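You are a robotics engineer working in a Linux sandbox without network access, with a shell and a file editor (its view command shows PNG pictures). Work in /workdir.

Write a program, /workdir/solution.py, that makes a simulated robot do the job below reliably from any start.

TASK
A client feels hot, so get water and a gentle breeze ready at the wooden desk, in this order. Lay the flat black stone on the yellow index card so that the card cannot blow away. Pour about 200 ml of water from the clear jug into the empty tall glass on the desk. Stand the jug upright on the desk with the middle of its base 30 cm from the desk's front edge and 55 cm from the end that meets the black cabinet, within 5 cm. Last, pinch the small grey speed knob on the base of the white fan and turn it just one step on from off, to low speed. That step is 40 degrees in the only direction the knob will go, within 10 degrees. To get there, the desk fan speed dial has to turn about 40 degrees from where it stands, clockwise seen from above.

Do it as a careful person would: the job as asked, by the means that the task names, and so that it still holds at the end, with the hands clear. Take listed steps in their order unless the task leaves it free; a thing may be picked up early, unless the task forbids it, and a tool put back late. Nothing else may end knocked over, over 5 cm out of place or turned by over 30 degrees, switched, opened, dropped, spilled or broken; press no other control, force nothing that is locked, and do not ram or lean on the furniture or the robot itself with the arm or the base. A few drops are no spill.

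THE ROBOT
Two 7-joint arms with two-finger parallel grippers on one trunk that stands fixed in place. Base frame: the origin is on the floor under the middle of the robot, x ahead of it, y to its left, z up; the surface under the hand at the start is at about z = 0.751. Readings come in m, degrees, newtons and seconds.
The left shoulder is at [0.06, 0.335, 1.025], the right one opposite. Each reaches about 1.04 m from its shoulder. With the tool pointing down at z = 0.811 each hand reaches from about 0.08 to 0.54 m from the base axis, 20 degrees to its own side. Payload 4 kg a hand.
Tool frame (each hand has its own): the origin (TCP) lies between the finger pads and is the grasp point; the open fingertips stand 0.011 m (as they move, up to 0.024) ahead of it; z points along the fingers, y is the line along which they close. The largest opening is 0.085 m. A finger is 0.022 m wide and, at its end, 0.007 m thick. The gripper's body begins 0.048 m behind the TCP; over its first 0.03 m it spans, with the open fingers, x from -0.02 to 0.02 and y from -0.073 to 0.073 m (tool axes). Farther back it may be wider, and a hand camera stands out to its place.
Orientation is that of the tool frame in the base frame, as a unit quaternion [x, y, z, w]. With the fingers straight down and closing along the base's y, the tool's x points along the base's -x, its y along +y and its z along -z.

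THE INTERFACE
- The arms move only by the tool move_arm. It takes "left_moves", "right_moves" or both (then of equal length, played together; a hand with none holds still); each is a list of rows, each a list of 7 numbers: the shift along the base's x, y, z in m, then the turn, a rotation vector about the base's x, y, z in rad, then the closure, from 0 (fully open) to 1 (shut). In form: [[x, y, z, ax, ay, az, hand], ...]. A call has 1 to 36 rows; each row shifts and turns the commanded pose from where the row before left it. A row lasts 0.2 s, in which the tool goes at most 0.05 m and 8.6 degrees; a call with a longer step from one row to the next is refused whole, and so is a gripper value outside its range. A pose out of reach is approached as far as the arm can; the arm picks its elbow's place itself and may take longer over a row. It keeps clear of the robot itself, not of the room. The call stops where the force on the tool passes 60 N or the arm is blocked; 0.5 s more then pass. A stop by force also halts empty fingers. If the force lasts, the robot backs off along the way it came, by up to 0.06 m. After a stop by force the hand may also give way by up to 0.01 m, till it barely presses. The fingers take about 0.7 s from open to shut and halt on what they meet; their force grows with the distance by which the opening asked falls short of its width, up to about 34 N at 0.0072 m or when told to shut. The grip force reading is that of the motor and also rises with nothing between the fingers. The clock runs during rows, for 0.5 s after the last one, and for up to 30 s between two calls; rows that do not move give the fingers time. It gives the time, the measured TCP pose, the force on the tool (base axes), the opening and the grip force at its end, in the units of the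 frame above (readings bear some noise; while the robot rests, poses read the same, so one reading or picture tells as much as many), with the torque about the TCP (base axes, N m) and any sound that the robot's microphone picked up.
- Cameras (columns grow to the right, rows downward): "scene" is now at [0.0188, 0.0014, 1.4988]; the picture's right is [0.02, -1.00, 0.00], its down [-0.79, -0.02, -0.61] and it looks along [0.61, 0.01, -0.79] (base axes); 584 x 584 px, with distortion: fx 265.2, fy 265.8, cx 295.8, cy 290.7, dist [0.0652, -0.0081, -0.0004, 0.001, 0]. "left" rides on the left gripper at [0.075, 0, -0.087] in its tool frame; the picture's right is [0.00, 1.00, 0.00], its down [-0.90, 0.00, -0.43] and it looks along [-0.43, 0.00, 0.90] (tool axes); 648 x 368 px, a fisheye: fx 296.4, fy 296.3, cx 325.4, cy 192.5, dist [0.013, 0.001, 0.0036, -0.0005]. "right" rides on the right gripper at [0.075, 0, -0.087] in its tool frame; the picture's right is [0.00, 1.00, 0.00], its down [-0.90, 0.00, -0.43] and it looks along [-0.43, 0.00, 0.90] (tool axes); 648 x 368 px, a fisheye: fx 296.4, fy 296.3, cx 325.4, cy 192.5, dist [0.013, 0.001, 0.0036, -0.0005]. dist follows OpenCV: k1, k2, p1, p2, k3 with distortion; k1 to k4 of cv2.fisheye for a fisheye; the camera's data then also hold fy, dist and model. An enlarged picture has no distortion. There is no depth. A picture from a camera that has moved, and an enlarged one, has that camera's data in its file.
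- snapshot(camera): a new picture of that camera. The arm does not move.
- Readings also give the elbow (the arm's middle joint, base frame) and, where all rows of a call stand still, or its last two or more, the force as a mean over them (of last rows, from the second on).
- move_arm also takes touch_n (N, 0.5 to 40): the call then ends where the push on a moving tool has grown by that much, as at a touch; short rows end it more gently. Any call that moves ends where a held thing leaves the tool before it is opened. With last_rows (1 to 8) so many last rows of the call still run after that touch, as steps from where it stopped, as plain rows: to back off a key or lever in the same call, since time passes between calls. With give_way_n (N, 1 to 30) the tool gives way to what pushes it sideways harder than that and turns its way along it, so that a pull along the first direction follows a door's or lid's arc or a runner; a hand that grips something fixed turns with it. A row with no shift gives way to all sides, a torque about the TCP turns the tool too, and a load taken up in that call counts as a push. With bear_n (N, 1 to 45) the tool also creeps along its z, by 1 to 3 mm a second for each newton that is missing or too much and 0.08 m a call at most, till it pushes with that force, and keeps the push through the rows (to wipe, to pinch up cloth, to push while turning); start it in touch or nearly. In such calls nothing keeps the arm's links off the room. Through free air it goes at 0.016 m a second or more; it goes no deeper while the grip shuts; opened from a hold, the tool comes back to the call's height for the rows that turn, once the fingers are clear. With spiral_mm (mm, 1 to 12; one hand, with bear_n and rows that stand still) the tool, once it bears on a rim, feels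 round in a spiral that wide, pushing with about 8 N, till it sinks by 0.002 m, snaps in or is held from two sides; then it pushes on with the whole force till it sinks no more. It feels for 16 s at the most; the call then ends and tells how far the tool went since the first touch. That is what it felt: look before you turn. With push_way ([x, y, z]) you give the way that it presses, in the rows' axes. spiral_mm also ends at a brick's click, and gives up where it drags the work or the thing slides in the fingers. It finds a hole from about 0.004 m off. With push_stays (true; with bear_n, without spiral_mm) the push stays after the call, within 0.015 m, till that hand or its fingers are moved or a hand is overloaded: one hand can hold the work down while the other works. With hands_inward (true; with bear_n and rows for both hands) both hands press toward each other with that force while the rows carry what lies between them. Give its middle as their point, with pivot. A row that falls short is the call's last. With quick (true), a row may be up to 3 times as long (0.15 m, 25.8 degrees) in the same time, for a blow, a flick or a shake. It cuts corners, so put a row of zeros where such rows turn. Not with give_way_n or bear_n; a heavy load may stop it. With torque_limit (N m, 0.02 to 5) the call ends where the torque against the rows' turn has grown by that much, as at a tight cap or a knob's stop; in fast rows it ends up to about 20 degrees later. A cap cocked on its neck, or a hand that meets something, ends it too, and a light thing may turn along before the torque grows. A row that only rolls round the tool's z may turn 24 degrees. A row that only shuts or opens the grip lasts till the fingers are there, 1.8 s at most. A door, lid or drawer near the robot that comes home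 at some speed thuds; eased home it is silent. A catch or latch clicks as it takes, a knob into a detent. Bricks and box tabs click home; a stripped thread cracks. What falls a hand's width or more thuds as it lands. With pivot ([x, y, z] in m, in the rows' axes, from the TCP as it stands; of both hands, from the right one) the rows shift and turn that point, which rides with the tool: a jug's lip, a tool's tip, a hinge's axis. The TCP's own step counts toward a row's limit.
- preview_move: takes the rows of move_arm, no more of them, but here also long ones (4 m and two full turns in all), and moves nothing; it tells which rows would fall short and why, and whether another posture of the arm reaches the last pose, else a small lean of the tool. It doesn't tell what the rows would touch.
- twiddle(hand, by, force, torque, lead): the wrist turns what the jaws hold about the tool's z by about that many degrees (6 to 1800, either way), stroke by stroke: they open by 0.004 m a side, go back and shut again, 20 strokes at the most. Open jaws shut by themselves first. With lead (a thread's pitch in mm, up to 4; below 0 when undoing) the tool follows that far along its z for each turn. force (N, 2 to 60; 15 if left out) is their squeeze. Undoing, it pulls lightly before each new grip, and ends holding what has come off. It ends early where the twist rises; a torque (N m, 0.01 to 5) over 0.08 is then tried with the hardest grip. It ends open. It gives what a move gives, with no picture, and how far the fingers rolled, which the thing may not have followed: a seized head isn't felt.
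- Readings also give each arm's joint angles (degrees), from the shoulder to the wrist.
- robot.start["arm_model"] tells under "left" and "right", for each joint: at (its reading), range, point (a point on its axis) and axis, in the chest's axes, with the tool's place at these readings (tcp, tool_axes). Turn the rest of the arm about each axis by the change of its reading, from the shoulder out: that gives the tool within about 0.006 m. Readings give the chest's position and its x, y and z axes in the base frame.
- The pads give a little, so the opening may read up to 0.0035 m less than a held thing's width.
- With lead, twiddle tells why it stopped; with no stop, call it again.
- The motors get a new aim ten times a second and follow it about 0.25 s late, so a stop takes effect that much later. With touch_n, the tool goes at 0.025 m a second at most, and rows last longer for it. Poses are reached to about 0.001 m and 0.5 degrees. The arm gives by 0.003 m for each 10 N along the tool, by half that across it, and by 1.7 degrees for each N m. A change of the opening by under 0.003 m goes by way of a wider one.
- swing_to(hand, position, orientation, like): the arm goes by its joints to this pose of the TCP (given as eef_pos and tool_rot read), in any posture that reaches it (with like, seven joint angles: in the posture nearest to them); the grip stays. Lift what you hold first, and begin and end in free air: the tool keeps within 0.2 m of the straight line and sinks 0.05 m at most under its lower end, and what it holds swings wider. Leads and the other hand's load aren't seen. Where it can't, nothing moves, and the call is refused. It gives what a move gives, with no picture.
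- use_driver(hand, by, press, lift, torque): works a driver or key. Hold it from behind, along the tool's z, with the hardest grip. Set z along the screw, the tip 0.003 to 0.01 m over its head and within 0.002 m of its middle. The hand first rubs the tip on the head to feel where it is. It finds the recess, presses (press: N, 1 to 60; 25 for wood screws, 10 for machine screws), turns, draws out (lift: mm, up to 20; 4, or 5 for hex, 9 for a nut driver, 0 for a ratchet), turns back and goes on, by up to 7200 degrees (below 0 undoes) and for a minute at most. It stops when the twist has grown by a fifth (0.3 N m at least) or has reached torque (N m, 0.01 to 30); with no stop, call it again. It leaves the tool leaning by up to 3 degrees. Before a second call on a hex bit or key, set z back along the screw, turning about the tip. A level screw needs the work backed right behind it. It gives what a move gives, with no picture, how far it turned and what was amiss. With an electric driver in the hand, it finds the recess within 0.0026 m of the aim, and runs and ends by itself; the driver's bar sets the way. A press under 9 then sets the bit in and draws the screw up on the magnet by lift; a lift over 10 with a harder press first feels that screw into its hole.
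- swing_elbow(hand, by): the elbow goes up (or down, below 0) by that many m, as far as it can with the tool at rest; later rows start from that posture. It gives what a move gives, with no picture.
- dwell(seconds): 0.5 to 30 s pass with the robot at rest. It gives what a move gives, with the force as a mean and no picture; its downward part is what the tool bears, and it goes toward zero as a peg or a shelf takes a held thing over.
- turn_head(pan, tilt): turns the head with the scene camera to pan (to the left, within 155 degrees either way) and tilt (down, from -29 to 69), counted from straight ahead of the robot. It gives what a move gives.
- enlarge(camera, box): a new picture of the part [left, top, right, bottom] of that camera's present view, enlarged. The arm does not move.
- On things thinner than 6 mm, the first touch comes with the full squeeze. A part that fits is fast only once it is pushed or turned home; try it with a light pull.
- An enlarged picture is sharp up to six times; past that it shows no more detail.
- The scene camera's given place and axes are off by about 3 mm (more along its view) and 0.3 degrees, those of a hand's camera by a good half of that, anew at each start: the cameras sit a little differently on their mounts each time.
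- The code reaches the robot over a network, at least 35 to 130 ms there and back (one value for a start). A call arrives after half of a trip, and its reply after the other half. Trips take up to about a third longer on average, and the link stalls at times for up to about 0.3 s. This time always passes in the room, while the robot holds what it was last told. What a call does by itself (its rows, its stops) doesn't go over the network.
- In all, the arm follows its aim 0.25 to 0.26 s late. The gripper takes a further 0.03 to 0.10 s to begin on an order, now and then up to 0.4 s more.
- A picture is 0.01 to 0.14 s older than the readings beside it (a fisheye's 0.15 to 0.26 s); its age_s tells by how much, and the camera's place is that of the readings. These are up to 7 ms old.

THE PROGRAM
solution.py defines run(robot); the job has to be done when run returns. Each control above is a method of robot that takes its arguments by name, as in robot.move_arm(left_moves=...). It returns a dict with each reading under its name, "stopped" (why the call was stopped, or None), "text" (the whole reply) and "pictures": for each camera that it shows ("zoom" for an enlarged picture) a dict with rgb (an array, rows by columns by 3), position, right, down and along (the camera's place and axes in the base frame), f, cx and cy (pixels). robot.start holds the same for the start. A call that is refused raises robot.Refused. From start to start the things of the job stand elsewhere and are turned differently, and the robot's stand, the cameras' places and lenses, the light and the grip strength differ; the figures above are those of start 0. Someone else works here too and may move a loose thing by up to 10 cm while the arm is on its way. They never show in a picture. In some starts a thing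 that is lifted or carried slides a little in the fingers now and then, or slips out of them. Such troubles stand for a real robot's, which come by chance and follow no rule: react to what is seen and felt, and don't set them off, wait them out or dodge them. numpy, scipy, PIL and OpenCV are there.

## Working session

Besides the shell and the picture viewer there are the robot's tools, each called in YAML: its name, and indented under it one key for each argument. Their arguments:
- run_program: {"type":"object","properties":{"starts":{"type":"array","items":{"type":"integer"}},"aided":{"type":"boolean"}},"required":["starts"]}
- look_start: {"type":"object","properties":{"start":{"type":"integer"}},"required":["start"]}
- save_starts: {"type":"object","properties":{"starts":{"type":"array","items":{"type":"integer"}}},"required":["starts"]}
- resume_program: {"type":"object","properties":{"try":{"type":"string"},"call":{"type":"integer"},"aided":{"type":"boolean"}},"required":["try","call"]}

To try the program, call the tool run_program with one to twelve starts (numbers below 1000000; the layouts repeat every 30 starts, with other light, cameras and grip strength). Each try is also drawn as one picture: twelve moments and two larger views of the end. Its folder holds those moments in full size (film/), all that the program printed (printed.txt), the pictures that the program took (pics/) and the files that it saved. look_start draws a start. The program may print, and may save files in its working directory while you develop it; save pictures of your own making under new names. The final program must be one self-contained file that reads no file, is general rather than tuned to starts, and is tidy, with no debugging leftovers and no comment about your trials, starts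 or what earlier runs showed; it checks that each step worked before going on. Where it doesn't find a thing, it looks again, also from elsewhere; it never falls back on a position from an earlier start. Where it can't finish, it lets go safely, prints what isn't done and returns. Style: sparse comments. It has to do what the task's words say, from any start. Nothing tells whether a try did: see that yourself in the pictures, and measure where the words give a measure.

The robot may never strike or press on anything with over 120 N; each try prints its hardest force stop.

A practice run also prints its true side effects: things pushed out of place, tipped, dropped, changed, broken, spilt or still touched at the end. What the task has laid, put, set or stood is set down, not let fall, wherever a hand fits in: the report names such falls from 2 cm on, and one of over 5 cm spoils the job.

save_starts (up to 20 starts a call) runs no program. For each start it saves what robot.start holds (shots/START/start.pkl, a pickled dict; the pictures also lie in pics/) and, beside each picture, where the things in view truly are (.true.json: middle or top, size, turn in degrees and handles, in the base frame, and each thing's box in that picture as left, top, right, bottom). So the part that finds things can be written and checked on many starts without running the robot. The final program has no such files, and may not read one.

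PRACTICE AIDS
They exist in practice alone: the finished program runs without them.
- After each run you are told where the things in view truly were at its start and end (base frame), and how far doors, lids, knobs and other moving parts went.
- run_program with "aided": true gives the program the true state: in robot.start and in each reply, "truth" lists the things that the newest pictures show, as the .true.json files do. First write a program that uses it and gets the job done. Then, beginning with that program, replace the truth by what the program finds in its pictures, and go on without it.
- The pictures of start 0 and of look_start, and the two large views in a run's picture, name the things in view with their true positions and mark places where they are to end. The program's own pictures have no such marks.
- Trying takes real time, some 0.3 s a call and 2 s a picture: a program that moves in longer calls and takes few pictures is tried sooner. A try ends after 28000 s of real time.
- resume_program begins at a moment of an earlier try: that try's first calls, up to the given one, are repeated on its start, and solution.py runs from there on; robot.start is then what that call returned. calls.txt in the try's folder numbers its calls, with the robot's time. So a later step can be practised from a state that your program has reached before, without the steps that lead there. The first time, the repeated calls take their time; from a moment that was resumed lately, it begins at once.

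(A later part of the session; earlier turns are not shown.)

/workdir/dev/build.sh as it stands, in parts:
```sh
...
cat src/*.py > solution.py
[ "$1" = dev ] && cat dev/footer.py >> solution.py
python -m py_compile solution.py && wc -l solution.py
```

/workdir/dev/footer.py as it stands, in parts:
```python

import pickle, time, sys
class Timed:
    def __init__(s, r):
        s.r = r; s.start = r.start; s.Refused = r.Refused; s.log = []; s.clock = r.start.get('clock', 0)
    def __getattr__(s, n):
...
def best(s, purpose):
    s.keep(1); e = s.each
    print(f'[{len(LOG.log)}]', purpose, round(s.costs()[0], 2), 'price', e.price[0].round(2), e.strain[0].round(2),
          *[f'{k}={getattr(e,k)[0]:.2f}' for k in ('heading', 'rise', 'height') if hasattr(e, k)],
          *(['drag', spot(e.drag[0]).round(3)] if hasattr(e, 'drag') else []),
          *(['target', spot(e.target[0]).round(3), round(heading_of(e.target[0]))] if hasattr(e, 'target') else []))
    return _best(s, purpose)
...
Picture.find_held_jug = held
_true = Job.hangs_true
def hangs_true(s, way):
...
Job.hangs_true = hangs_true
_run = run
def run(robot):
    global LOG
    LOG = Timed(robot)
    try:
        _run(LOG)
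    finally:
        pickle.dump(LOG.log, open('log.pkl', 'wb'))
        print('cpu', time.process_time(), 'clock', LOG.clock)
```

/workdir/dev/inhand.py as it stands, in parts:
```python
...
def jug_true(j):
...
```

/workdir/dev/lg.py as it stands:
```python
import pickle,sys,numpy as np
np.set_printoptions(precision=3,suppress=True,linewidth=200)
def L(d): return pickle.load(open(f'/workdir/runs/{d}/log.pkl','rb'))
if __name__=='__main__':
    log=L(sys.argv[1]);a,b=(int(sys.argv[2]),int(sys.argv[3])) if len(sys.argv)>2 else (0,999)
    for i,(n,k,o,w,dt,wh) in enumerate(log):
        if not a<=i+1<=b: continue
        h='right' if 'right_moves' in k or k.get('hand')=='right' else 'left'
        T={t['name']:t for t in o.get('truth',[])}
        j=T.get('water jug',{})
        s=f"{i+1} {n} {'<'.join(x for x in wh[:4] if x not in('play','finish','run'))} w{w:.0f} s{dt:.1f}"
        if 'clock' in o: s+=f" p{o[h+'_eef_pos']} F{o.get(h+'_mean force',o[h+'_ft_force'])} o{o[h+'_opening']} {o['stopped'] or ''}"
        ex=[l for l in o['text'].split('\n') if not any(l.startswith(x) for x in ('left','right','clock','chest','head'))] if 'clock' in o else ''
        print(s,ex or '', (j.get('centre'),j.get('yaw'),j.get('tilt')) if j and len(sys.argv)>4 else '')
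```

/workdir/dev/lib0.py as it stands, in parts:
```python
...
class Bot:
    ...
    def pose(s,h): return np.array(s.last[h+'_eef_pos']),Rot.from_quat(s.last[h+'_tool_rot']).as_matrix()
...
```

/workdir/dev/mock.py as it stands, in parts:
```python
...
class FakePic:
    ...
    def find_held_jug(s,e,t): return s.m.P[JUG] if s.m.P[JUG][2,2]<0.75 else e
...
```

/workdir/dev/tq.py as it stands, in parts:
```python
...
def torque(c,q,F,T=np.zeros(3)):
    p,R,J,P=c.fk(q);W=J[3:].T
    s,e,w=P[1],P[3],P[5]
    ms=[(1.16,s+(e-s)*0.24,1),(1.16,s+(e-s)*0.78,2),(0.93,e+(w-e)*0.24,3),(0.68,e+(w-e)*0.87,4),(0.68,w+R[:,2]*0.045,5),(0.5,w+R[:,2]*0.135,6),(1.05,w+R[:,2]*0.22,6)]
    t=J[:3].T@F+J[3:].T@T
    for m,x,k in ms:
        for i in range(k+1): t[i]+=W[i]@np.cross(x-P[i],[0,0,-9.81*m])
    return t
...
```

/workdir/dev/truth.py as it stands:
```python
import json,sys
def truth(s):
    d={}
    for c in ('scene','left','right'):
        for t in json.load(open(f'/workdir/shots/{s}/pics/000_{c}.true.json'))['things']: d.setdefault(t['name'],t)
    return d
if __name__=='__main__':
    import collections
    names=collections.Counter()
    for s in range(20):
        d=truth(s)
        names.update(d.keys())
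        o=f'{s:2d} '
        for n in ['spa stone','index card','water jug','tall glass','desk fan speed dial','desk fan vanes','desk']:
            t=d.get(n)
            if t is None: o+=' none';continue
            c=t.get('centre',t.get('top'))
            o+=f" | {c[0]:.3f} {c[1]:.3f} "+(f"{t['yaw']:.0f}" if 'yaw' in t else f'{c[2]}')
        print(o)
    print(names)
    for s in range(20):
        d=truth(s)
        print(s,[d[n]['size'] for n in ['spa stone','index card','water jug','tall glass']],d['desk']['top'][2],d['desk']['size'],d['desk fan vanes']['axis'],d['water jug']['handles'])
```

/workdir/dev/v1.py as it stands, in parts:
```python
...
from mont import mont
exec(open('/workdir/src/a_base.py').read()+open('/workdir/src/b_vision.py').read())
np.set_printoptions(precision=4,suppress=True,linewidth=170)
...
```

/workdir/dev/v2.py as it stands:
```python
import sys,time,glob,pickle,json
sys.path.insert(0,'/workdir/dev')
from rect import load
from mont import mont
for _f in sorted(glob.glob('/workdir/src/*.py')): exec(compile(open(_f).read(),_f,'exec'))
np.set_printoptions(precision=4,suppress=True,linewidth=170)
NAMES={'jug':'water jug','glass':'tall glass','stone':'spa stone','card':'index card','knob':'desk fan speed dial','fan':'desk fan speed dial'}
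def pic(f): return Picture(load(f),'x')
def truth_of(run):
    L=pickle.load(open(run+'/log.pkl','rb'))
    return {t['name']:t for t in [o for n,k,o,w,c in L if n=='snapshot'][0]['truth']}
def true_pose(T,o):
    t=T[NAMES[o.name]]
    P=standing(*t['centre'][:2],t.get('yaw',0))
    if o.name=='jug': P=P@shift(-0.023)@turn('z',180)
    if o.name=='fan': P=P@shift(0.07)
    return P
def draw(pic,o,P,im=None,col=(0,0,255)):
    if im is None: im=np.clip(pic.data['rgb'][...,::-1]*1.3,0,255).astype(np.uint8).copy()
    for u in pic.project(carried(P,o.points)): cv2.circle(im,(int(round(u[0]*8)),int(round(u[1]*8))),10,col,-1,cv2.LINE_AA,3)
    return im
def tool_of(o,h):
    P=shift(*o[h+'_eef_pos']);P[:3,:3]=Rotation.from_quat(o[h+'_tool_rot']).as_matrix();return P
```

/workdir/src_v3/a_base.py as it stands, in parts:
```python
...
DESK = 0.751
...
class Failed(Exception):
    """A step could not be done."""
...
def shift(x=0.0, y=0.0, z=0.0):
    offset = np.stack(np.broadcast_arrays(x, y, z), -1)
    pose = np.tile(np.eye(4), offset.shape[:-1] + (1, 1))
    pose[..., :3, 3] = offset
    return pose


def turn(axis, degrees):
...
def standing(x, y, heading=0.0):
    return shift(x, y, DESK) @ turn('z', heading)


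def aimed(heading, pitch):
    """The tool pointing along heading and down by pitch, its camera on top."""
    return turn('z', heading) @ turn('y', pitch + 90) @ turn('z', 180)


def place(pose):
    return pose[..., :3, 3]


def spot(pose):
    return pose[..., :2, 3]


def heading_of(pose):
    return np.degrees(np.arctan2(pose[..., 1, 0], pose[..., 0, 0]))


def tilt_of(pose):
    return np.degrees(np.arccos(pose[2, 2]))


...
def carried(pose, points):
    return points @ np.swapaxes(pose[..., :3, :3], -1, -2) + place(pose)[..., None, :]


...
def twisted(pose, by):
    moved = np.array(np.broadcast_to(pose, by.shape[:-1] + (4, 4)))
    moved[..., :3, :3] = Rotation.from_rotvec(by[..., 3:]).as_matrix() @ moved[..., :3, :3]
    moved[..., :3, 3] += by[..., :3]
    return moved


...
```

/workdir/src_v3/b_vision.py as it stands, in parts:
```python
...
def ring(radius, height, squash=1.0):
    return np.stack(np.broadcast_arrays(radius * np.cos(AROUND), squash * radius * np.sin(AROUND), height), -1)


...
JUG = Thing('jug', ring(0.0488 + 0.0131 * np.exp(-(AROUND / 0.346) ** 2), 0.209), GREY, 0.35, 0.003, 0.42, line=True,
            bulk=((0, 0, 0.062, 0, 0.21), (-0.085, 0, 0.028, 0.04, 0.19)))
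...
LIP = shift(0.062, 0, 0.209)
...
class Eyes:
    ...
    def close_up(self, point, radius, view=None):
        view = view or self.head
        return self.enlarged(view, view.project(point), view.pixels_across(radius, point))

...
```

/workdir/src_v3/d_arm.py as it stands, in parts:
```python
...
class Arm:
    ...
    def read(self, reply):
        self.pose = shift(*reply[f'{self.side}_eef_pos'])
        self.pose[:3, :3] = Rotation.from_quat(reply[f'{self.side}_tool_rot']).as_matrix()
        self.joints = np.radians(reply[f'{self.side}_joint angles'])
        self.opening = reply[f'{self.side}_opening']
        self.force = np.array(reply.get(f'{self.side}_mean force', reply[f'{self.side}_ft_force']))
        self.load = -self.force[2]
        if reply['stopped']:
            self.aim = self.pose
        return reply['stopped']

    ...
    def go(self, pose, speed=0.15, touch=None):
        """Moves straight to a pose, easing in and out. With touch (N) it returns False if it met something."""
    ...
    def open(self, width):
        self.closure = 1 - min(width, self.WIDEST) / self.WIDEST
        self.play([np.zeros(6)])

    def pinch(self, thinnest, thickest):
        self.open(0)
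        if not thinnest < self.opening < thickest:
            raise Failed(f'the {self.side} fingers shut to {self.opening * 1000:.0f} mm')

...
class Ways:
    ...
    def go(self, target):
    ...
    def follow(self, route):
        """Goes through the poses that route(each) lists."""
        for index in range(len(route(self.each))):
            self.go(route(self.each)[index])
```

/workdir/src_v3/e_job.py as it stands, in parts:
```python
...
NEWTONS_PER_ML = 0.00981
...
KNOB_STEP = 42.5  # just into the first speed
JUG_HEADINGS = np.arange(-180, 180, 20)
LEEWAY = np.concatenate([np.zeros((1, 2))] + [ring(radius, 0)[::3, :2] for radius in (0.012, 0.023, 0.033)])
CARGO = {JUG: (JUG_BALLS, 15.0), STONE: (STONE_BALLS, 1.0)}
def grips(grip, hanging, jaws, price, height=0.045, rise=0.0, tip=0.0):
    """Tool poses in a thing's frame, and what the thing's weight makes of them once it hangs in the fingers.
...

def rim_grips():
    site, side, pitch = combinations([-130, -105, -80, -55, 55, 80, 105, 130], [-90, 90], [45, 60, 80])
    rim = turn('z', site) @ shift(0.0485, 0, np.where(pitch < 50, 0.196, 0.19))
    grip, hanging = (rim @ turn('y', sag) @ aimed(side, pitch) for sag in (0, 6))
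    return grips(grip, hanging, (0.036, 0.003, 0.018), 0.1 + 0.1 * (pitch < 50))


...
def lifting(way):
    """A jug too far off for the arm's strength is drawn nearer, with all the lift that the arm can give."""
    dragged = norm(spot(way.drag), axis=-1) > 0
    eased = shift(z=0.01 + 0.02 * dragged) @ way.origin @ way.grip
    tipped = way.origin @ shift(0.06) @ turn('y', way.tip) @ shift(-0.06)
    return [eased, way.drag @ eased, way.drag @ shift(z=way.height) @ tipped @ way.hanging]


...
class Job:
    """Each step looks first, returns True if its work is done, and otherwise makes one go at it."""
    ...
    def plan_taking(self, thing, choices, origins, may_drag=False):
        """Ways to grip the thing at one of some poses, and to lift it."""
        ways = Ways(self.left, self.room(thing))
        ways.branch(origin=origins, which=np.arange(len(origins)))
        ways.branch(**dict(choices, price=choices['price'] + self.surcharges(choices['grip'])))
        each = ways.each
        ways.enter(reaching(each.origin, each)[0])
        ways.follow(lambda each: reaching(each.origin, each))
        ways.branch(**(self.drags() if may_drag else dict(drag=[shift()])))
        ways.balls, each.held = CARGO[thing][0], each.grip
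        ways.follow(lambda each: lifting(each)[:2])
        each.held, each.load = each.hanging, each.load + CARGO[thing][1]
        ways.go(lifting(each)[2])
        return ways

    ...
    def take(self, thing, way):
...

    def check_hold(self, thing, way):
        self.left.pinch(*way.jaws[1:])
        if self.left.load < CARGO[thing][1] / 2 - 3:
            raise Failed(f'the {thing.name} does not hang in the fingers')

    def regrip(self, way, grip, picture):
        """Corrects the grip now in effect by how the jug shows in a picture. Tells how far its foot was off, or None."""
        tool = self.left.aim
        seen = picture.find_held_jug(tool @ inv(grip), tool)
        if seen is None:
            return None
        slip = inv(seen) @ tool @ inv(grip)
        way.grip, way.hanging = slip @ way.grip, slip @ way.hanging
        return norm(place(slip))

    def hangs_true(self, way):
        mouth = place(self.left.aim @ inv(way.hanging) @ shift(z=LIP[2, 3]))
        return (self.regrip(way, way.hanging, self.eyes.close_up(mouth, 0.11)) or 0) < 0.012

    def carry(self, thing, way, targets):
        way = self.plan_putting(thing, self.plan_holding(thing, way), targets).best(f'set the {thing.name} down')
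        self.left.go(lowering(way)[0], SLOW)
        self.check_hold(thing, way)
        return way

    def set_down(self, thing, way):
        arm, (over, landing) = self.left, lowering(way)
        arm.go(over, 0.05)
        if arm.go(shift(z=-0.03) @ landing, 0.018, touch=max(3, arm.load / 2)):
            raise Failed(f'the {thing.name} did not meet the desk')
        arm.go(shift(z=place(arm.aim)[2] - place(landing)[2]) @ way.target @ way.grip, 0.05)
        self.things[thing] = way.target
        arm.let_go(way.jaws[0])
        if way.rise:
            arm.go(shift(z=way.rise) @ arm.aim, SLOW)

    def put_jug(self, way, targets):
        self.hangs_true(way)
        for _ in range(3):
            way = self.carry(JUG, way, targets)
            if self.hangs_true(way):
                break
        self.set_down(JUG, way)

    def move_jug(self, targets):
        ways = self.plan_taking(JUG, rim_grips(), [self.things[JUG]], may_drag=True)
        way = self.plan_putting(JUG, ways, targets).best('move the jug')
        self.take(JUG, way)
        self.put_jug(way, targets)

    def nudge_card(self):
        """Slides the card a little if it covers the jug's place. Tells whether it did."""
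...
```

```bash
cd /workdir/dev; python - <<'E'
from lg import *
import os
log=L('012_start48')
for t in log[-25][2]['truth']: print(t)
for d in sorted(os.listdir('../runs')):
    if not d.startswith('012'): continue
    log=L(d)
    w=[round(-r[2]['left_mean force'][2],2) for r in log if r[0]=='dwell']
    print(d,w)
E
grep -h -E "lay the stone|slide the card|move the jug|\] pour" ../runs/012_start{48,76,31,38,47}/printed.txt | cut -c1-170; cat mock.py | head -80
```

```text
{'name': 'spa stone', 'centre': [0.664, 0.095, 0.763], 'size': [0.074, 0.056, 0.02], 'yaw': 103.0, 'tilt': 0, 'foot_top_z': [0.753, 0.773]}
{'name': 'index card', 'centre': [0.656, 0.082, 0.752], 'size': [0.127, 0.076, 0.002], 'yaw': -119.0, 'tilt': 0, 'foot_top_z': [0.75, 0.754]}
{'name': 'water jug', 'centre': [0.548, 0.067, 0.856], 'size': [0.175, 0.119, 0.21], 'yaw': 40.0, 'tilt': 0, 'foot_top_z': [0.751, 0.961], 'handles': [[0.61, 0.119, 0.885]]}
{'name': 'tall glass', 'centre': [0.474, -0.244, 0.83], 'size': [0.069, 0.068, 0.158], 'yaw': -173.0, 'tilt': 0, 'foot_top_z': [0.751, 0.909]}
{'name': 'desk', 'top': [0.77, 0.297, 0.751], 'size': [1.44, 0.5], 'yaw': -90.0}
{'name': 'desk fan speed dial', 'centre': [0.815, -0.26, 0.798], 'handles': [[0.815, -0.26, 0.797]], 'moves': 'turns', 'axis': [0.0, 0.0, -1.0], 'pivot': [0.815, -0.26, 0.787], 'now': 0.0, 'shut_open': [0.0, 120.0]}
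{'name': 'metronome weight', 'centre': [0.832, 0.27, 0.898], 'handles': [[0.83, 0.27, 0.897]], 'moves': 'slides', 'axis': [0.0, 0.0, 1.0], 'now': -0.0, 'shut_open': [-0.03, 0.028]}
{'name': 'metronome catch', 'centre': [0.812, 0.256, 0.779], 'handles': [[0.811, 0.256, 0.779]], 'moves': 'slides', 'axis': [0.0, -1.0, 0.0], 'now': 0.028, 'shut_open': [0.0, 0.028]}
{'name': 'metronome rod', 'centre': [0.833, 0.27, 0.786], 'handles': [[0.833, 0.27, 0.944]], 'moves': 'turns', 'axis': [1.0, 0.0, 0.0], 'pivot': [0.833, 0.27, 0.807], 'now': -0.0, 'shut_open': [-34.0, 34.0]}
{'name': 'rating slider', 'centre': [0.556, 0.48, 0.782], 'handles': [[0.556, 0.48, 0.784]], 'moves': 'slides', 'axis': [0.0, -1.0, 0.0], 'now': 0.14, 'shut_open': [0.0, 0.2]}
{'name': 'winding key', 'centre': [0.885, 0.197, 0.801], 'handles': [[0.885, 0.193, 0.801]], 'moves': 'turns', 'axis': [0.0, 1.0, 0.0], 'pivot': [0.885, 0.219, 0.801], 'now': 0.0, 'shut_open': [0.0, 360.0]}
{'name': 'metronome', 'centre': [0.875, 0.27, 0.86], 'size': [0.122, 0.116, 0.218], 'yaw': -90.0, 'tilt': 0, 'foot_top_z': [0.751, 0.969]}
{'name': 'glass coaster', 'centre': [0.59, -0.15, 0.755], 'size': [0.091, 0.091, 0.009], 'yaw': -90.0, 'tilt': 0, 'foot_top_z': [0.751, 0.76]}
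{'name': 'hourglass', 'centre': [0.82, 0.42, 0.813], 'size': [0.056, 0.056, 0.125], 'yaw': -90.0, 'tilt': 0, 'foot_top_z': [0.751, 0.876]}
{'name': 'rating scale', 'centre': [0.565, 0.52, 0.761], 'size': [0.26, 0.07, 0.02], 'yaw': -90.0, 'tilt': 0, 'foot_top_z': [0.751, 0.771]}
{'name': 'pen', 'centre': [0.65, 0.52, 0.756], 'size': [0.142, 0.012, 0.01], 'yaw': -86.0, 'tilt': 0, 'foot_top_z': [0.751, 0.761]}
012_start31 [15.14, 15.14, 15.17, 15.25, 15.17, 15.29, 15.27, 14.51, 14.16, 13.61, 13.46, 13.27, 13.16]
012_start34 [15.17, 15.4, 15.33, 15.33, 15.01, 14.28, 13.87, 13.49, 13.41, 13.27, 13.24]
012_start38 [15.23, 15.29, 15.11, 15.0, 15.13, 15.12, 14.89, 13.96, 13.69, 13.36, 13.31]
012_start41 [15.2, 15.15, 15.12, 14.83, 13.94, 13.64, 13.43, 13.41, 13.33, 13.34]
012_start47 [15.29, 15.18, 15.25, 15.21, 14.82, 14.25, 13.76, 13.51, 13.61, 13.35, 13.34]
012_start48 [15.22, 15.35, 15.14, 15.24, 15.15, 14.96, 14.06, 13.51, 13.26, 13.36]
012_start62 [15.16, 15.09, 15.2, 15.25, 14.97, 14.44, 13.87, 13.53, 13.29, 13.21]
012_start64 [15.25, 15.23, 15.13, 14.82, 14.33, 13.7, 13.56, 13.39, 13.2, 13.36]
012_start66 [15.21, 15.24, 15.18, 14.95, 14.45, 13.69, 13.52, 13.42, 13.3, 13.33]
012_start72 [15.09, 15.28, 15.24, 15.2, 15.31, 14.94, 14.35, 13.57, 13.22, 13.34, 13.21, 13.21]
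012_start73 [15.24, 15.07, 15.21, 15.12, 15.3, 15.19, 15.14, 14.76, 14.1, 13.71, 13.59, 13.36, 13.29]
012_start76 [15.15, 15.2, 15.16, 15.2, 14.94, 14.47, 13.66, 13.46, 13.39, 13.21, 13.23]
[19] lay the stone on the card 0.29 price 0.09 [ 0.    0.    0.    0.44  0.    0.    0.02 -0.  ] rise=0.00 height=0.04 drag [0. 0.] target [0.667 0.092] 100
[52] move the jug 2.01 price 1.16 [0.   0.   0.   0.42 0.   0.6  0.   0.57] rise=0.00 height=0.04 drag [-0.12  -0.044] target [0.525 0.162] -40
[107] pour 0.42 price 0.14 [0.   0.   0.   0.43 0.   0.27 0.   0.13] heading=-140.00 rise=0.10 height=0.04 drag [0. 0.]
[119] pour 0.33 price 0.11 [0.   0.   0.   0.37 0.   0.28 0.   0.05] heading=-140.00 rise=0.10 height=0.04
[19] lay the stone on the card 0.43 price 0.1 [ 0.    0.37  0.    0.44  0.    0.    0.   -0.  ] rise=0.00 height=0.04 drag [0. 0.] target [0.661 0.197] -115
[53] move the jug 1.17 price 0.99 [ 0.    0.    0.    0.42  0.    0.07  0.   -0.  ] rise=0.00 height=0.04 drag [-0.208  0.   ] target [ 0.595 -0.003] -60
[77] move the jug 1.18 price 0.99 [ 0.    0.    0.    0.42  0.    0.11  0.   -0.  ] rise=0.00 height=0.04 drag [-0.209  0.   ] target [ 0.595 -0.003] -60
[103] move the jug 1.2 price 1.03 [ 0.    0.    0.    0.41  0.    0.04  0.   -0.  ] rise=0.00 height=0.04 drag [-0.159  0.   ] target [ 0.595 -0.003] -60
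[158] pour 0.37 price 0.15 [0.   0.2  0.   0.35 0.   0.   0.16 0.15] heading=-160.00 rise=0.10 height=0.04 drag [0. 0.]
[170] pour 0.26 price 0.12 [0.   0.19 0.   0.29 0.   0.   0.   0.15] heading=-160.00 rise=0.10 height=0.04
[19] lay the stone on the card 0.26 price 0.07 [ 0.    0.    0.    0.44  0.    0.    0.   -0.  ] rise=0.00 height=0.04 drag [0. 0.] target [0.581 0.234] 106
[52] move the jug 1.19 price 1.01 [ 0.    0.    0.    0.41  0.    0.07  0.   -0.  ] rise=0.00 height=0.04 drag [-0.172  0.063] target [0.64  0.042] -60
[97] pour 0.32 price 0.19 [ 0.    0.    0.07  0.35  0.    0.    0.   -0.  ] heading=-160.00 rise=0.10 height=0.04 drag [0. 0.]
[109] pour 0.25 price 0.15 [0.   0.   0.08 0.3  0.   0.   0.   0.  ] heading=-160.00 rise=0.10 height=0.04
[19] lay the stone on the card 0.48 price 0.08 [ 0.    0.44  0.    0.45  0.    0.    0.   -0.  ] rise=0.00 height=0.04 drag [0. 0.] target [0.55 0.24] -162
[53] move the jug 0.98 price 0.8 [ 0.    0.    0.    0.43  0.    0.    0.   -0.  ] rise=0.00 height=0.04 drag [-0.096  0.08 ] target [0.65  0.102] -120
[93] move the jug 0.73 price 0.5 [ 0.    0.    0.    0.43  0.    0.21  0.   -0.  ] rise=0.00 height=0.04 drag [0. 0.] target [0.71  0.102] -60
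[131] pour 0.3 price 0.17 [ 0.    0.    0.    0.36  0.    0.    0.05 -0.  ] heading=-190.00 rise=0.10 height=0.04 drag [0. 0.]
[143] pour 0.22 price 0.13 [0.  0.  0.  0.3 0.  0.  0.  0. ] heading=-190.00 rise=0.10 height=0.04
[19] slide the card 0.22 price 0.03 [ 0.    0.    0.    0.44  0.    0.    0.   -0.  ] rise=0.00
[46] lay the stone on the card 0.26 price 0.06 [ 0.    0.    0.    0.44  0.    0.    0.   -0.  ] rise=0.00 height=0.04 drag [0. 0.] target [ 0.567 -0.006] 8
[79] move the jug 1.12 price 0.93 [ 0.    0.    0.    0.42  0.    0.1   0.   -0.  ] rise=0.00 height=0.04 drag [-0.152  0.055] target [0.46  0.117] -160
[103] move the jug 1.25 price 1.06 [ 0.    0.    0.    0.44  0.    0.    0.   -0.  ] rise=0.00 height=0.04 drag [-0.158  0.   ] target [0.52  0.177] -140
[149] pour 0.27 price 0.07 [0.   0.   0.   0.43 0.   0.   0.   0.12] heading=-150.00 rise=0.10 height=0.04 drag [0. 0.]
[161] pour 0.14 price 0.05 [0.   0.   0.   0.28 0.   0.   0.   0.12] heading=-150.00 rise=0.10 height=0.04
"""Kinematic mock with true poses instead of pictures."""
import os
os.environ['OMP_NUM_THREADS']=os.environ['OPENBLAS_NUM_THREADS']='1'
from v2 import *
from truth import truth
import copy
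np.set_printoptions(precision=2,suppress=True,linewidth=190)
_p=pic('/workdir/runs/009_start36/pics/005_zoom.png');_T=truth_of('/workdir/runs/009_start36')
DESK0=Desk(_p,{o:_p.matches(o,spot(true_pose(_T,o)),0.03)[0][1] for o in (JUG,GLASS,STONE,CARD)});TOP0=np.array(_T['desk']['top'][:2])
class Mock:
    class Refused(Exception): pass
    def __init__(s,n,seed=0):
        s.start=pickle.load(open(f'/workdir/shots/{n}/start.pkl','rb'));T=truth(n)
        s.P={o:true_pose(T,o) for o in (JUG,GLASS,STONE,CARD,FAN,KNOB)};s.P[KNOB]=standing(*spot(s.P[KNOB]))
        s.off=np.array(T['desk']['top'][:2])-TOP0;s.goal=np.array(T['desk']['top'][:2])-(0.22,0.25)
        if seed:
            r=np.random.default_rng(seed*100+n)
            rad={JUG:0.085,GLASS:0.04,STONE:0.04,CARD:0.07}
            for o in rad:
                for _ in range(100):
                    Q=standing(*(spot(s.P[o])+r.uniform(-0.06,0.06,2)),r.uniform(-180,180))
                    if all(norm(spot(Q)-spot(s.P[k]))>rad[o]+rad[k]+0.04 for k in rad if k is not o) and DESK0.room(place(Q)-(*s.off,0))>rad[o]+0.02 and spot(Q)[0]-s.off[0]>0.29 and spot(Q)[1]-s.off[1]>-0.39 and spot(Q)[0]<0.96: s.P[o]=Q;break
        s.c={h:Chain(s.start,h) for h in ('left','right')};s.q={h:s.c[h].zero[None].copy() for h in s.c}
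        s.aim={h:s.c[h].tool.copy() for h in s.c};s.t=0;s.open={h:0.085 for h in s.c};s.held={h:None for h in s.c};s.ml=0;s.worst=0
    def tool(s,h): return s.c[h].forward(s.q[h])[0][0]
    def rep(s,stop=None):
        r=dict(stopped=stop)
        for h in s.c:
            P=s.tool(h);r[h+'_eef_pos']=place(P).tolist();r[h+'_tool_rot']=Rotation.from_matrix(P[:3,:3]).as_quat().tolist();r[h+'_joint angles']=np.degrees(s.q[h][0]).tolist();r[h+'_opening']=s.open[h]
            w=0
            if s.held[h] and s.held[h][0] is JUG and place(s.P[JUG])[2]>DESK+0.004: w=15.2-s.ml*0.00981
            r[h+'_ft_force']=[0,0,-w]
        return r
    def move_arm(s,left_moves=None,right_moves=None,touch_n=None,bear_n=None):
        h,rows=('left',left_moves) if left_moves else ('right',right_moves)
        s.t+=0.6
        for r in rows:
            assert len(rows)<=36 and norm(r[:3])<=0.05 and np.degrees(norm(r[3:6]))<=8.6 and 0<=r[6]<=1,r
            s.aim[h]=twisted(s.aim[h],np.array(r[:6]));s.q[h]=s.c[h].toward(s.q[h],s.aim[h][None],4);s.t+=0.2;P=s.tool(h)
            s.worst=max(s.worst,norm(twist(P,s.aim[h])*(1,1,1,.2,.2,.2)))
            if r[6]<1:
                if s.held[h]: o=s.held[h][0];s.P[o]=standing(*spot(s.P[o]),heading_of(s.P[o]))
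                if bear_n: s.P[CARD]=shift(*r[:2])@s.P[CARD]
                if touch_n==2 and place(P)[2]<DESK+0.026: s.aim[h]=P;return s.rep('touch')
                s.held[h]=None;s.open[h]=0.085*(1-r[6])
            elif not s.held[h]:
                o=KNOB if h=='right' else STONE if place(P)[2]<0.8 else JUG
                s.held[h]=(o,inv(P)@s.P[o]);s.open[h]={KNOB:0.031,STONE:0.056,JUG:0.015}[o];s.z0=place(P)[2]
            else:
                o,H=s.held[h];s.P[o]=P@H
                if o is JUG and s.P[o][2,2]>0.9: s.P[o]=shift(z=place(P)[2]-s.z0)@standing(*spot(s.P[o]),heading_of(s.P[o])) if s.P[o][2,2]>0.95 else s.P[o]
                if touch_n and place(P)[2]<s.z0: s.aim[h]=P;return s.rep('touch')
        return s.rep()
    def swing_to(s,hand,position,orientation,like=None):
        P=shift(*position);P[:3,:3]=Rotation.from_quat(orientation).as_matrix();s.aim[hand]=P;s.t+=10
        s.q[hand]=s.c[hand].toward(np.radians([like]),P[None],40);return s.rep()
    def dwell(s,seconds):
        s.t+=seconds;s.ml+=0.75*max(0,29*(np.degrees(np.arccos(s.P[JUG][2,2]))-65.3)-s.ml);return s.rep()
class FakePic:
    eye=np.array([0.019,0,1.499])
    def __init__(s,m): s.m=m
    def find(s,o,near,reach,hidden=0): return s.m.P[KNOB if o is MARK else o].copy()
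    def find_held_jug(s,e,t): return s.m.P[JUG] if s.m.P[JUG][2,2]<0.75 else e
class Eyes:
    def __init__(s,m): s.m=m;s.head=FakePic(m)
    def face(s,p): return s.head
    snapshot=lambda s,*a:s.head
    close_up=overview=snapshot
    def glance(s,o,*a): return s.m.P[o].copy()
    search=glance
def Desk(p,loose):
    d=copy.copy(DESK0);o=p.m.off;d.LOW=tuple(np.array(d.LOW)+o);d.front+=o[0];d.back+=o[0];d.end+=o[1];return d
_best=Ways.best
V=int(os.environ.get('V',0))
def best(s,purpose):
    s.keep(1);e=s.each;c=s.costs()[0]
    if V or c>1.6: print('   ',purpose,round(c,2),'price',e.price[0].round(2),e.strain[0],*[f'{k}={getattr(e,k)[0]:.2f}' for k in('heading','rise','height') if hasattr(e,k)],*([spot(e.drag[0])] if hasattr(e,'drag') else []),*([spot(e.target[0]),round(heading_of(e.target[0]))] if hasattr(e,'target') else []),'q',np.degrees(e.joints[0]).round())
    s.arm.robot.log.append(f'{purpose.split()[0]}:{c:.1f}')
    return _best(s,purpose)
Ways.best=best
```

```bash
cd /workdir; python - <<'E'
import re
def sub(f,a,b):
    s=open(f).read(); assert s.count(a)==1,(f,a,s.count(a)); open(f,'w').write(s.replace(a,b))
sub('src/a_base.py',"np.arccos(pose[2, 2])","np.arccos(min(pose[2, 2], 1))")
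sub('src/d_arm.py',"        self.load = -self.force[2]\n","        self.load, self.torque = -self.force[2], reply[f'{self.side}_ft_torque']\n")
f='src/e_job.py'
sub(f,'''def rim_grips():
    site, side, pitch''','''def rim_grips():
    """Along the rim. The hold is firmest with the fingers steep, or pointing toward the handle."""
    site, side, pitch''')
sub(f,'''for sag in (0, 6))
    return grips(grip, hanging, (0.036, 0.003, 0.018), 0.1 + 0.1 * (pitch < 50))''','''for sag in (0, 3))
    return grips(grip, hanging, (0.036, 0.003, 0.018), 0.1 + 0.1 * (pitch < 50) + (site * side < 0) * (90 - pitch) / 100)''')
sub(f,'''    dragged = norm(spot(way.drag), axis=-1) > 0
    eased = shift(z=0.01 + 0.02 * dragged) @ way.origin @ way.grip
''','''    ease = shift(z=0.01 * (norm(spot(way.drag), axis=-1) > 0))
    eased = ease @ shift(z=0.01) @ way.origin @ way.grip
''')
sub(f,"return [eased, way.drag @ eased,","return [eased, way.drag @ ease @ eased,")
sub(f,'''        ways.balls, each.held = CARGO[thing][0], each.grip
        ways.follow(lambda each: lifting(each)[:2])
        each.held, each.load = each.hanging, each.load + CARGO[thing][1]
''','''        ways.balls, weight = CARGO[thing]
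        each.held, each.load = each.grip, each.load + weight / 4
        ways.follow(lambda each: lifting(each)[:2])
        each.held, each.load = each.hanging, 4 * each.load
''')
a=open(f).read()
i,j=a.index("    def check_hold("),a.index("    def carry(")
a=a[:i]+'''    def check_hold(self, thing, way):
        self.left.pinch(*way.jaws[1:])
        if self.left.load < CARGO[thing][1] - self.poured * NEWTONS_PER_ML - 3:
            raise Failed(f'the {thing.name} does not hang in the fingers')

    def regrip(self, way, grip, picture):
        """Corrects the grip now in effect by how the jug shows in a picture. Tells how far its foot was off, or None."""
        tool = self.left.aim
        seen = picture.find_held_jug(tool @ inv(grip), tool)
        if seen is None:
            return None
        slip = inv(seen) @ tool @ inv(grip)
        way.grip, way.hanging = slip @ way.grip, slip @ way.hanging
        return norm(place(slip))

    def looks_true(self, way):
        """Corrects a hold on the handle by sight, and tells whether it was about right."""
        mouth = place(self.left.aim @ inv(way.hanging) @ shift(z=LIP[2, 3]))
        return (self.regrip(way, way.hanging, self.eyes.close_up(mouth, 0.11)) or 0) < 0.012

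    def feels_true(self, way):
        """Corrects a hold on the rim by where the weight acts. The jug may lean until it is down, or it would creep."""
        arm, planned = self.left, way.hanging
        expected = place(arm.pose @ inv(way.grip) @ JUG_WEIGHT_AT) - place(arm.pose)
        lever = np.array([arm.torque[1], -arm.torque[0]]) / arm.load
        felt = np.append(lever, -np.sqrt(max(expected @ expected - lever @ lever, 1e-4)))
        swing = np.cross(expected / norm(expected), felt / norm(felt))
        jug = twisted(arm.pose, np.pad(swing, (3, 0))) @ inv(way.grip)
        height = carried(jug, ring(0.055, 0))[:, 2].min() - DESK
        way.grip, way.hanging = inv(jug) @ arm.pose, inv(shift(z=height) @ standing(*spot(jug), heading_of(jug))) @ arm.aim
        if height < way.height - 0.01:
            arm.go(shift(z=way.height - height) @ arm.aim, 0.04)
        return norm(place(way.hanging @ inv(planned))) < 0.012

'''+a[j:]
open(f,'w').write(a)
sub(f,'''    def put_jug(self, way, targets):
        self.hangs_true(way)
        for _ in range(3):
            way = self.carry(JUG, way, targets)
            if self.hangs_true(way):
''','''    def put_jug(self, way, targets, hangs_true):
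        for _ in range(3):
            way = self.carry(JUG, way, targets)
            if hangs_true(way):
''')
sub(f,'''        self.take(JUG, way)
        self.put_jug(way, targets)
''','''        self.take(JUG, way)
        self.feels_true(way)
        self.put_jug(way, targets, self.feels_true)
''')
sub(f,"                self.put_jug(way, targets)\n","                self.put_jug(way, targets, self.looks_true)\n")
sub(f,"JUG_HEADINGS = ","JUG_WEIGHT_AT = shift(-0.006, 0, 0.071)\nJUG_HEADINGS = ")
f='dev/footer.py'
a=open(f).read()
i,j=a.index("_true = Job.hangs_true"),a.index("_run = run")
a=a[:i]+'''_true = Job.feels_true
def feels_true(s, way):
    aim = s.left.pose
    r = _true(s, way); j = aim @ inv(way.grip)
    dbg(f'[{len(LOG.log)}]   felt lean', np.degrees(np.arcsin([-j[2, 0], j[2, 1]])).round(), 'foot', place(j).round(3), r)
    return r
Job.feels_true = feels_true
'''+a[j:]
a=a.replace("print(f'[","dbg(f'[").replace("import pickle, time, sys\n","import pickle, time, sys\nDBG = []\ndef dbg(*a): DBG.append(' '.join(map(str, a)))\n")
a=a.replace("        print('cpu'","        open('debug.txt', 'w').write('\\n'.join(DBG) + '\\n')\n        print('cpu'")
open(f,'w').write(a)
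sub('dev/mock.py',"            r[h+'_ft_force']=[0,0,-w]\n","            r[h+'_ft_force']=[0,0,-w];d=place(s.P[JUG]@JUG_WEIGHT_AT)-place(P);r[h+'_ft_torque']=np.cross(d,[0,0,-w])\n")
E
cat dev/build.sh; tail -n +81 dev/mock.py; head -12 dev/v2.py; grep -n "print" dev/footer.py; python - <<'E'
import numpy as np,sys
sys.path.insert(0,'/workdir/dev')
exec(open('/workdir/src/a_base.py').read())
G=turn('z',80.)@shift(0.0485,0,0.19)@aimed(90.,60.);print(G[:3,2])
E
```

```text
#!/bin/bash
cd /workdir
cat src/*.py > solution.py
[ "$1" = dev ] && cat dev/footer.py >> solution.py
python -m py_compile solution.py && wc -l solution.py
import v2;v2.Eyes=Eyes;v2.Desk=Desk
if __name__=='__main__':
    for a in sys.argv[1:]:
        n,seed=(list(map(int,a.split('/')))+[0])[:2]
        m=Mock(n,seed);m.log=[];t=time.time();print(a,*[f'{o.name}{spot(m.P[o])}{heading_of(m.P[o]):.0f}' for o in (STONE,CARD,JUG,GLASS)]);run(m)
        print('  ',*m.log,f'| ml {m.ml:.0f} goal {norm(spot(m.P[JUG])-m.goal):.3f} card {off_card(m.P[CARD],spot(m.P[JUG])):.3f} worst {m.worst:.3f} sim {m.t:.0f} cpu {time.time()-t:.0f}',flush=True)
import sys,time,glob,pickle,json
sys.path.insert(0,'/workdir/dev')
from rect import load
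from mont import mont
for _f in sorted(glob.glob('/workdir/src/*.py')): exec(compile(open(_f).read(),_f,'exec'))
np.set_printoptions(precision=4,suppress=True,linewidth=170)
NAMES={'jug':'water jug','glass':'tall glass','stone':'spa stone','card':'index card','knob':'desk fan speed dial','fan':'desk fan speed dial'}
def pic(f): return Picture(load(f),'x')
def truth_of(run):
    L=pickle.load(open(run+'/log.pkl','rb'))
    return {t['name']:t for t in [o for n,k,o,w,c in L if n=='snapshot'][0]['truth']}
def true_pose(T,o):
60:        print('cpu', time.process_time(), 'clock', LOG.clock)
[-0.49240388  0.08682409 -0.8660254 ]
```

```bash
cd /workdir/dev; python - <<'E'
from inhand import *
import os
for d in sorted(os.listdir('../runs')):
    if d[:3] not in ('011','012'): continue
    log=L(d);G=None
    for i,r in enumerate(log):
        k,o=r[1],r[2];m=k.get('left_moves')
        if m is None: continue
        if m[-1][6]!=1 or o['left_opening']>0.04: G=None;continue
        j={t['name']:t for t in o['truth']}.get('water jug')
        if j is None: continue
        J,c=jug_true(j);T=tool(o)
        if G is None: G=inv(J)@T;first=True;continue
        if norm(G[:2,3])>0.07 or 'left_mean force' not in o or 'set_down' in r[5] or -o['left_mean force'][2]<12 or not first: continue
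        first=False
        arm=SimpleNamespace(pose=T,aim=T,torque=o['left_ft_torque'],load=-o['left_mean force'][2],go=lambda *a:0)
        way=SimpleNamespace(grip=G,hanging=G,height=0.045)
        Job.feels_true(SimpleNamespace(left=arm),way);E=T@inv(way.grip)
        print(d,i+1,'true tilt',j['tilt'],'felt',round(tilt_of(E)),'axis err',np.degrees(np.arccos(min(1,E[:3,2]@J[:3,2]))).round(1),'foot err',((place(E)-place(J))*1000).round())
E
(python mock.py 1 2 8 13 16 18 > /tmp/m1.txt &  python mock.py 4 6 11 12 17 14 > /tmp/m2.txt; wait); cat /tmp/m1.txt /tmp/m2.txt | cut -c1-230
```

```text
011_start31 63 true tilt 20 felt 23 axis err 3.5 foot err [ 8. -5. 15.]
011_start31 169 true tilt 5 felt 5 axis err 1.7 foot err [ 6.  1. -0.]
011_start44 52 true tilt 8 felt 10 axis err 1.8 foot err [ 1. -2. 13.]
011_start45 53 true tilt 5 felt 5 axis err 0.1 foot err [ 1. -1.  1.]
011_start47 71 true tilt 20 felt 21 axis err 2.6 foot err [4. 3. 6.]
011_start47 91 true tilt 5 felt 6 axis err 1.3 foot err [ 0. -2.  1.]
011_start47 172 true tilt 5 felt 5 axis err 0.6 foot err [-1.  4. -1.]
011_start47 192 true tilt 7 felt 7 axis err 1.5 foot err [ 2. -5.  0.]
011_start48 118 true tilt 9 felt 7 axis err 2.3 foot err [-6. -2.  2.]
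011_start62 52 true tilt 17 felt 19 axis err 1.9 foot err [4. 1. 2.]
011_start62 72 true tilt 7 felt 8 axis err 0.8 foot err [1. 4. 4.]
011_start64 65 true tilt 30 felt 29 axis err 1.9 foot err [-5.  3.  2.]
011_start64 85 true tilt 5 felt 5 axis err 0.3 foot err [ 1. -1. -0.]
011_start66 98 true tilt 14 felt 15 axis err 1.6 foot err [1. 5. 3.]
011_start72 54 true tilt 7 felt 8 axis err 2.1 foot err [2. 3. 3.]
011_start73 72 true tilt 10 felt 8 axis err 3.7 foot err [ 6. -8.  6.]
011_start73 94 true tilt 11 felt 9 axis err 1.9 foot err [-0.  4.  6.]
011_start76 91 true tilt 24 felt 22 axis err 3.8 foot err [-5. -5.  5.]
011_start76 112 true tilt 6 felt 7 axis err 1.2 foot err [-0.  2.  4.]
011_start79 52 true tilt 5 felt 4 axis err 0.5 foot err [ 1.  2. -1.]
012_start31 63 true tilt 18 felt 19 axis err 1.5 foot err [3. 4. 3.]
012_start34 105 true tilt 5 felt 5 axis err 3.4 foot err [5. 4. 2.]
012_start38 102 true tilt 3 felt 9 axis err 6.5 foot err [ -5. -22.   0.]
012_start41 63 true tilt 5 felt 6 axis err 0.8 foot err [1. 0. 2.]
012_start47 114 true tilt 4 felt 3 axis err 1.3 foot err [-4.  2.  1.]
012_start48 63 true tilt 12 felt 12 axis err 0.6 foot err [-2.  0.  6.]
012_start62 89 true tilt 7 felt 6 axis err 1.6 foot err [-5. -1.  3.]
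012_start64 106 true tilt 5 felt 5 axis err 0.0 foot err [-1.  1.  1.]
012_start66 90 true tilt 4 felt 10 axis err 7.4 foot err [27.  4.  4.]
012_start72 63 true tilt 3 felt 8 axis err 5.3 foot err [ 11. -17.  -1.]
012_start73 85 true tilt 11 felt 10 axis err 1.5 foot err [ 2. -5.  7.]
012_start76 114 true tilt 7 felt 7 axis err 2.2 foot err [-2. -4.  3.]
1 stone[0.39 0.17]93 card[0.58 0.23]66 jug[0.95 0.09]-8 glass[ 0.43 -0.09]-45
    move the jug 2.14 price 1.45 [ 0.    0.    0.    0.41  0.    0.73  0.   -0.  ] rise=0.00 height=0.04 [-0.15  0.  ] [0.65 0.04] -60 q [-13.  19. -27.  97. -31.  32.  57.]
Poured about 193 ml.
All done.
   lay:0.3 set:0.2 move:2.1 set:0.7 pour:0.3 pour:0.2 set:0.1 reach:0.2 | ml 193 goal 0.005 card 0.075 worst 0.000 sim 361 cpu 51
2 stone[0.38 0.06]10 card[0.73 0.17]-83 jug[ 0.79 -0.05]1 glass[ 0.29 -0.14]-34
Poured about 193 ml.
All done.
   lay:0.3 set:0.2 move:1.4 set:0.5 pour:0.3 pour:0.2 set:0.1 reach:0.2 | ml 193 goal 0.005 card 0.178 worst 0.000 sim 367 cpu 39
8 stone[0.33 0.26]-39 card[0.55 0.24]158 jug[0.82 0.03]-78 glass[0.3  0.01]78
Poured about 193 ml.
All done.
   lay:0.4 set:0.3 move:1.3 set:0.5 pour:0.3 pour:0.2 set:0.2 reach:0.2 | ml 193 goal 0.005 card 0.110 worst 0.000 sim 367 cpu 46
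13 stone[0.45 0.29]-117 card[0.52 0.09]7 jug[0.72 0.11]48 glass[0.27 0.04]-132
Poured about 193 ml.
All done.
   slide:0.2 lay:0.3 set:0.2 move:0.9 set:0.6 pour:0.3 pour:0.1 set:0.1 reach:0.2 | ml 193 goal 0.024 card 0.066 worst 0.000 sim 401 cpu 60
16 stone[0.24 0.11]-5 card[0.66 0.19]105 jug[0.86 0.04]8 glass[ 0.28 -0.21]-94
    move the jug 1.62 price 1.46 [ 0.    0.    0.    0.41  0.    0.02  0.   -0.  ] rise=0.00 height=0.04 [-0.16  0.  ] [ 0.6  -0.01] -60 q [-23.  35. -51.  81. -12.  46.  61.]
Poured about 193 ml.
All done.
   lay:0.4 set:0.2 move:1.6 set:0.4 pour:0.3 pour:0.2 set:0.2 reach:0.2 | ml 193 goal 0.005 card 0.155 worst 0.000 sim 370 cpu 69
18 stone[ 0.34 -0.01]125 card[0.66 0.08]-119 jug[0.86 0.06]26 glass[ 0.47 -0.24]-173
    move the jug 2.45 price 1.57 [0.   0.   0.   0.42 0.   0.62 0.   0.57] rise=0.00 height=0.04 [-0.11 -0.04] [0.53 0.17] -40 q [ -73.   45. -101.  109.   32.   41.   18.]
Poured about 193 ml.
All done.
   lay:0.3 set:0.2 move:2.5 set:1.1 pour:0.4 pour:0.3 set:0.1 reach:0.3 | ml 193 goal 0.018 card 0.060 worst 0.000 sim 371 cpu 58
4 stone[0.34 0.25]-172 card[ 0.57 -0.02]-82 jug[0.91 0.07]161 glass[ 0.4  -0.33]-117
    move the jug 2.31 price 1.63 [0.   0.17 0.01 0.41 0.   0.39 0.03 0.58] rise=0.00 height=0.04 [-0.19  0.  ] [0.54 0.18] -180 q [157.  13. 133. 125.   6.  21. -22.]
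Poured about 193 ml.
All done.
   slide:0.2 lay:0.4 set:0.2 move:2.3 set:1.1 pour:0.8 pour:0.2 set:0.2 reach:0.2 | ml 193 goal 0.007 card 0.061 worst 0.000 sim 403 cpu 73
6 stone[ 0.37 -0.03]146 card[0.6  0.01]-95 jug[0.92 0.06]-172 glass[ 0.3  -0.19]-74
Poured about 193 ml.
All done.
   slide:0.2 lay:0.3 set:0.2 move:1.5 set:0.6 pour:0.2 pour:0.1 set:0.0 reach:0.2 | ml 193 goal 0.007 card 0.059 worst 0.000 sim 398 cpu 48
11 stone[0.37 0.34]147 card[0.61 0.17]-178 jug[0.95 0.08]165 glass[ 0.43 -0.18]12
    move the jug 1.83 price 1.05 [0.   0.   0.   0.41 0.   0.78 0.   0.12] rise=0.00 height=0.04 [-0.26 -0.1 ] [ 0.65 -0.01] -160 q [ 76.  37.  40.  71.  17.  53. -65.]
Poured about 193 ml.
All done.
   lay:0.3 set:0.2 move:1.8 set:0.7 pour:0.2 pour:0.1 set:0.0 reach:0.2 | ml 193 goal 0.005 card 0.079 worst 0.000 sim 357 cpu 59
12 stone[0.35 0.35]-94 card[0.63 0.21]-48 jug[0.6 0. ]-42 glass[ 0.38 -0.37]74
    move the jug 1.73 price 1.45 [ 0.    0.04  0.    0.45  0.    0.28  0.   -0.  ] rise=0.00 height=0.04 [0. 0.] [0.6  0.05] -140 q [ -3.  33. -45.  64.  14.  95. 118.]
Poured about 193 ml.
All done.
   lay:0.3 set:0.2 move:1.7 set:1.5 pour:1.2 pour:0.7 set:0.7 reach:0.2 | ml 193 goal 0.005 card 0.168 worst 0.008 sim 374 cpu 98
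17 stone[ 0.36 -0.  ]177 card[0.55 0.02]-111 jug[0.88 0.09]101 glass[ 0.41 -0.21]-83
Poured about 193 ml.
All done.
   slide:0.2 lay:0.3 set:0.2 move:1.3 set:0.7 pour:0.3 pour:0.2 set:0.4 reach:0.2 | ml 193 goal 0.024 card 0.025 worst 0.000 sim 397 cpu 56
14 stone[0.35 0.2 ]71 card[0.64 0.09]-10 jug[0.9  0.02]-75 glass[ 0.37 -0.32]-132
    move the jug 2.13 price 1.76 [ 0.    0.    0.    0.41  0.    0.45  0.   -0.  ] rise=0.00 height=0.04 [-0.23 -0.09] [ 0.65 -0.06] -120 q [-20.  48. -70.  73.  11.  55.  52.]
Poured about 193 ml.
All done.
   lay:0.3 set:0.2 move:2.1 set:0.8 pour:0.5 pour:0.4 set:0.1 reach:0.2 | ml 193 goal 0.005 card 0.066 worst 0.000 sim 359 cpu 55
```

```bash
cd /workdir; bash dev/build.sh dev; python -c "import solution"
```

```text
1239 solution.py
```

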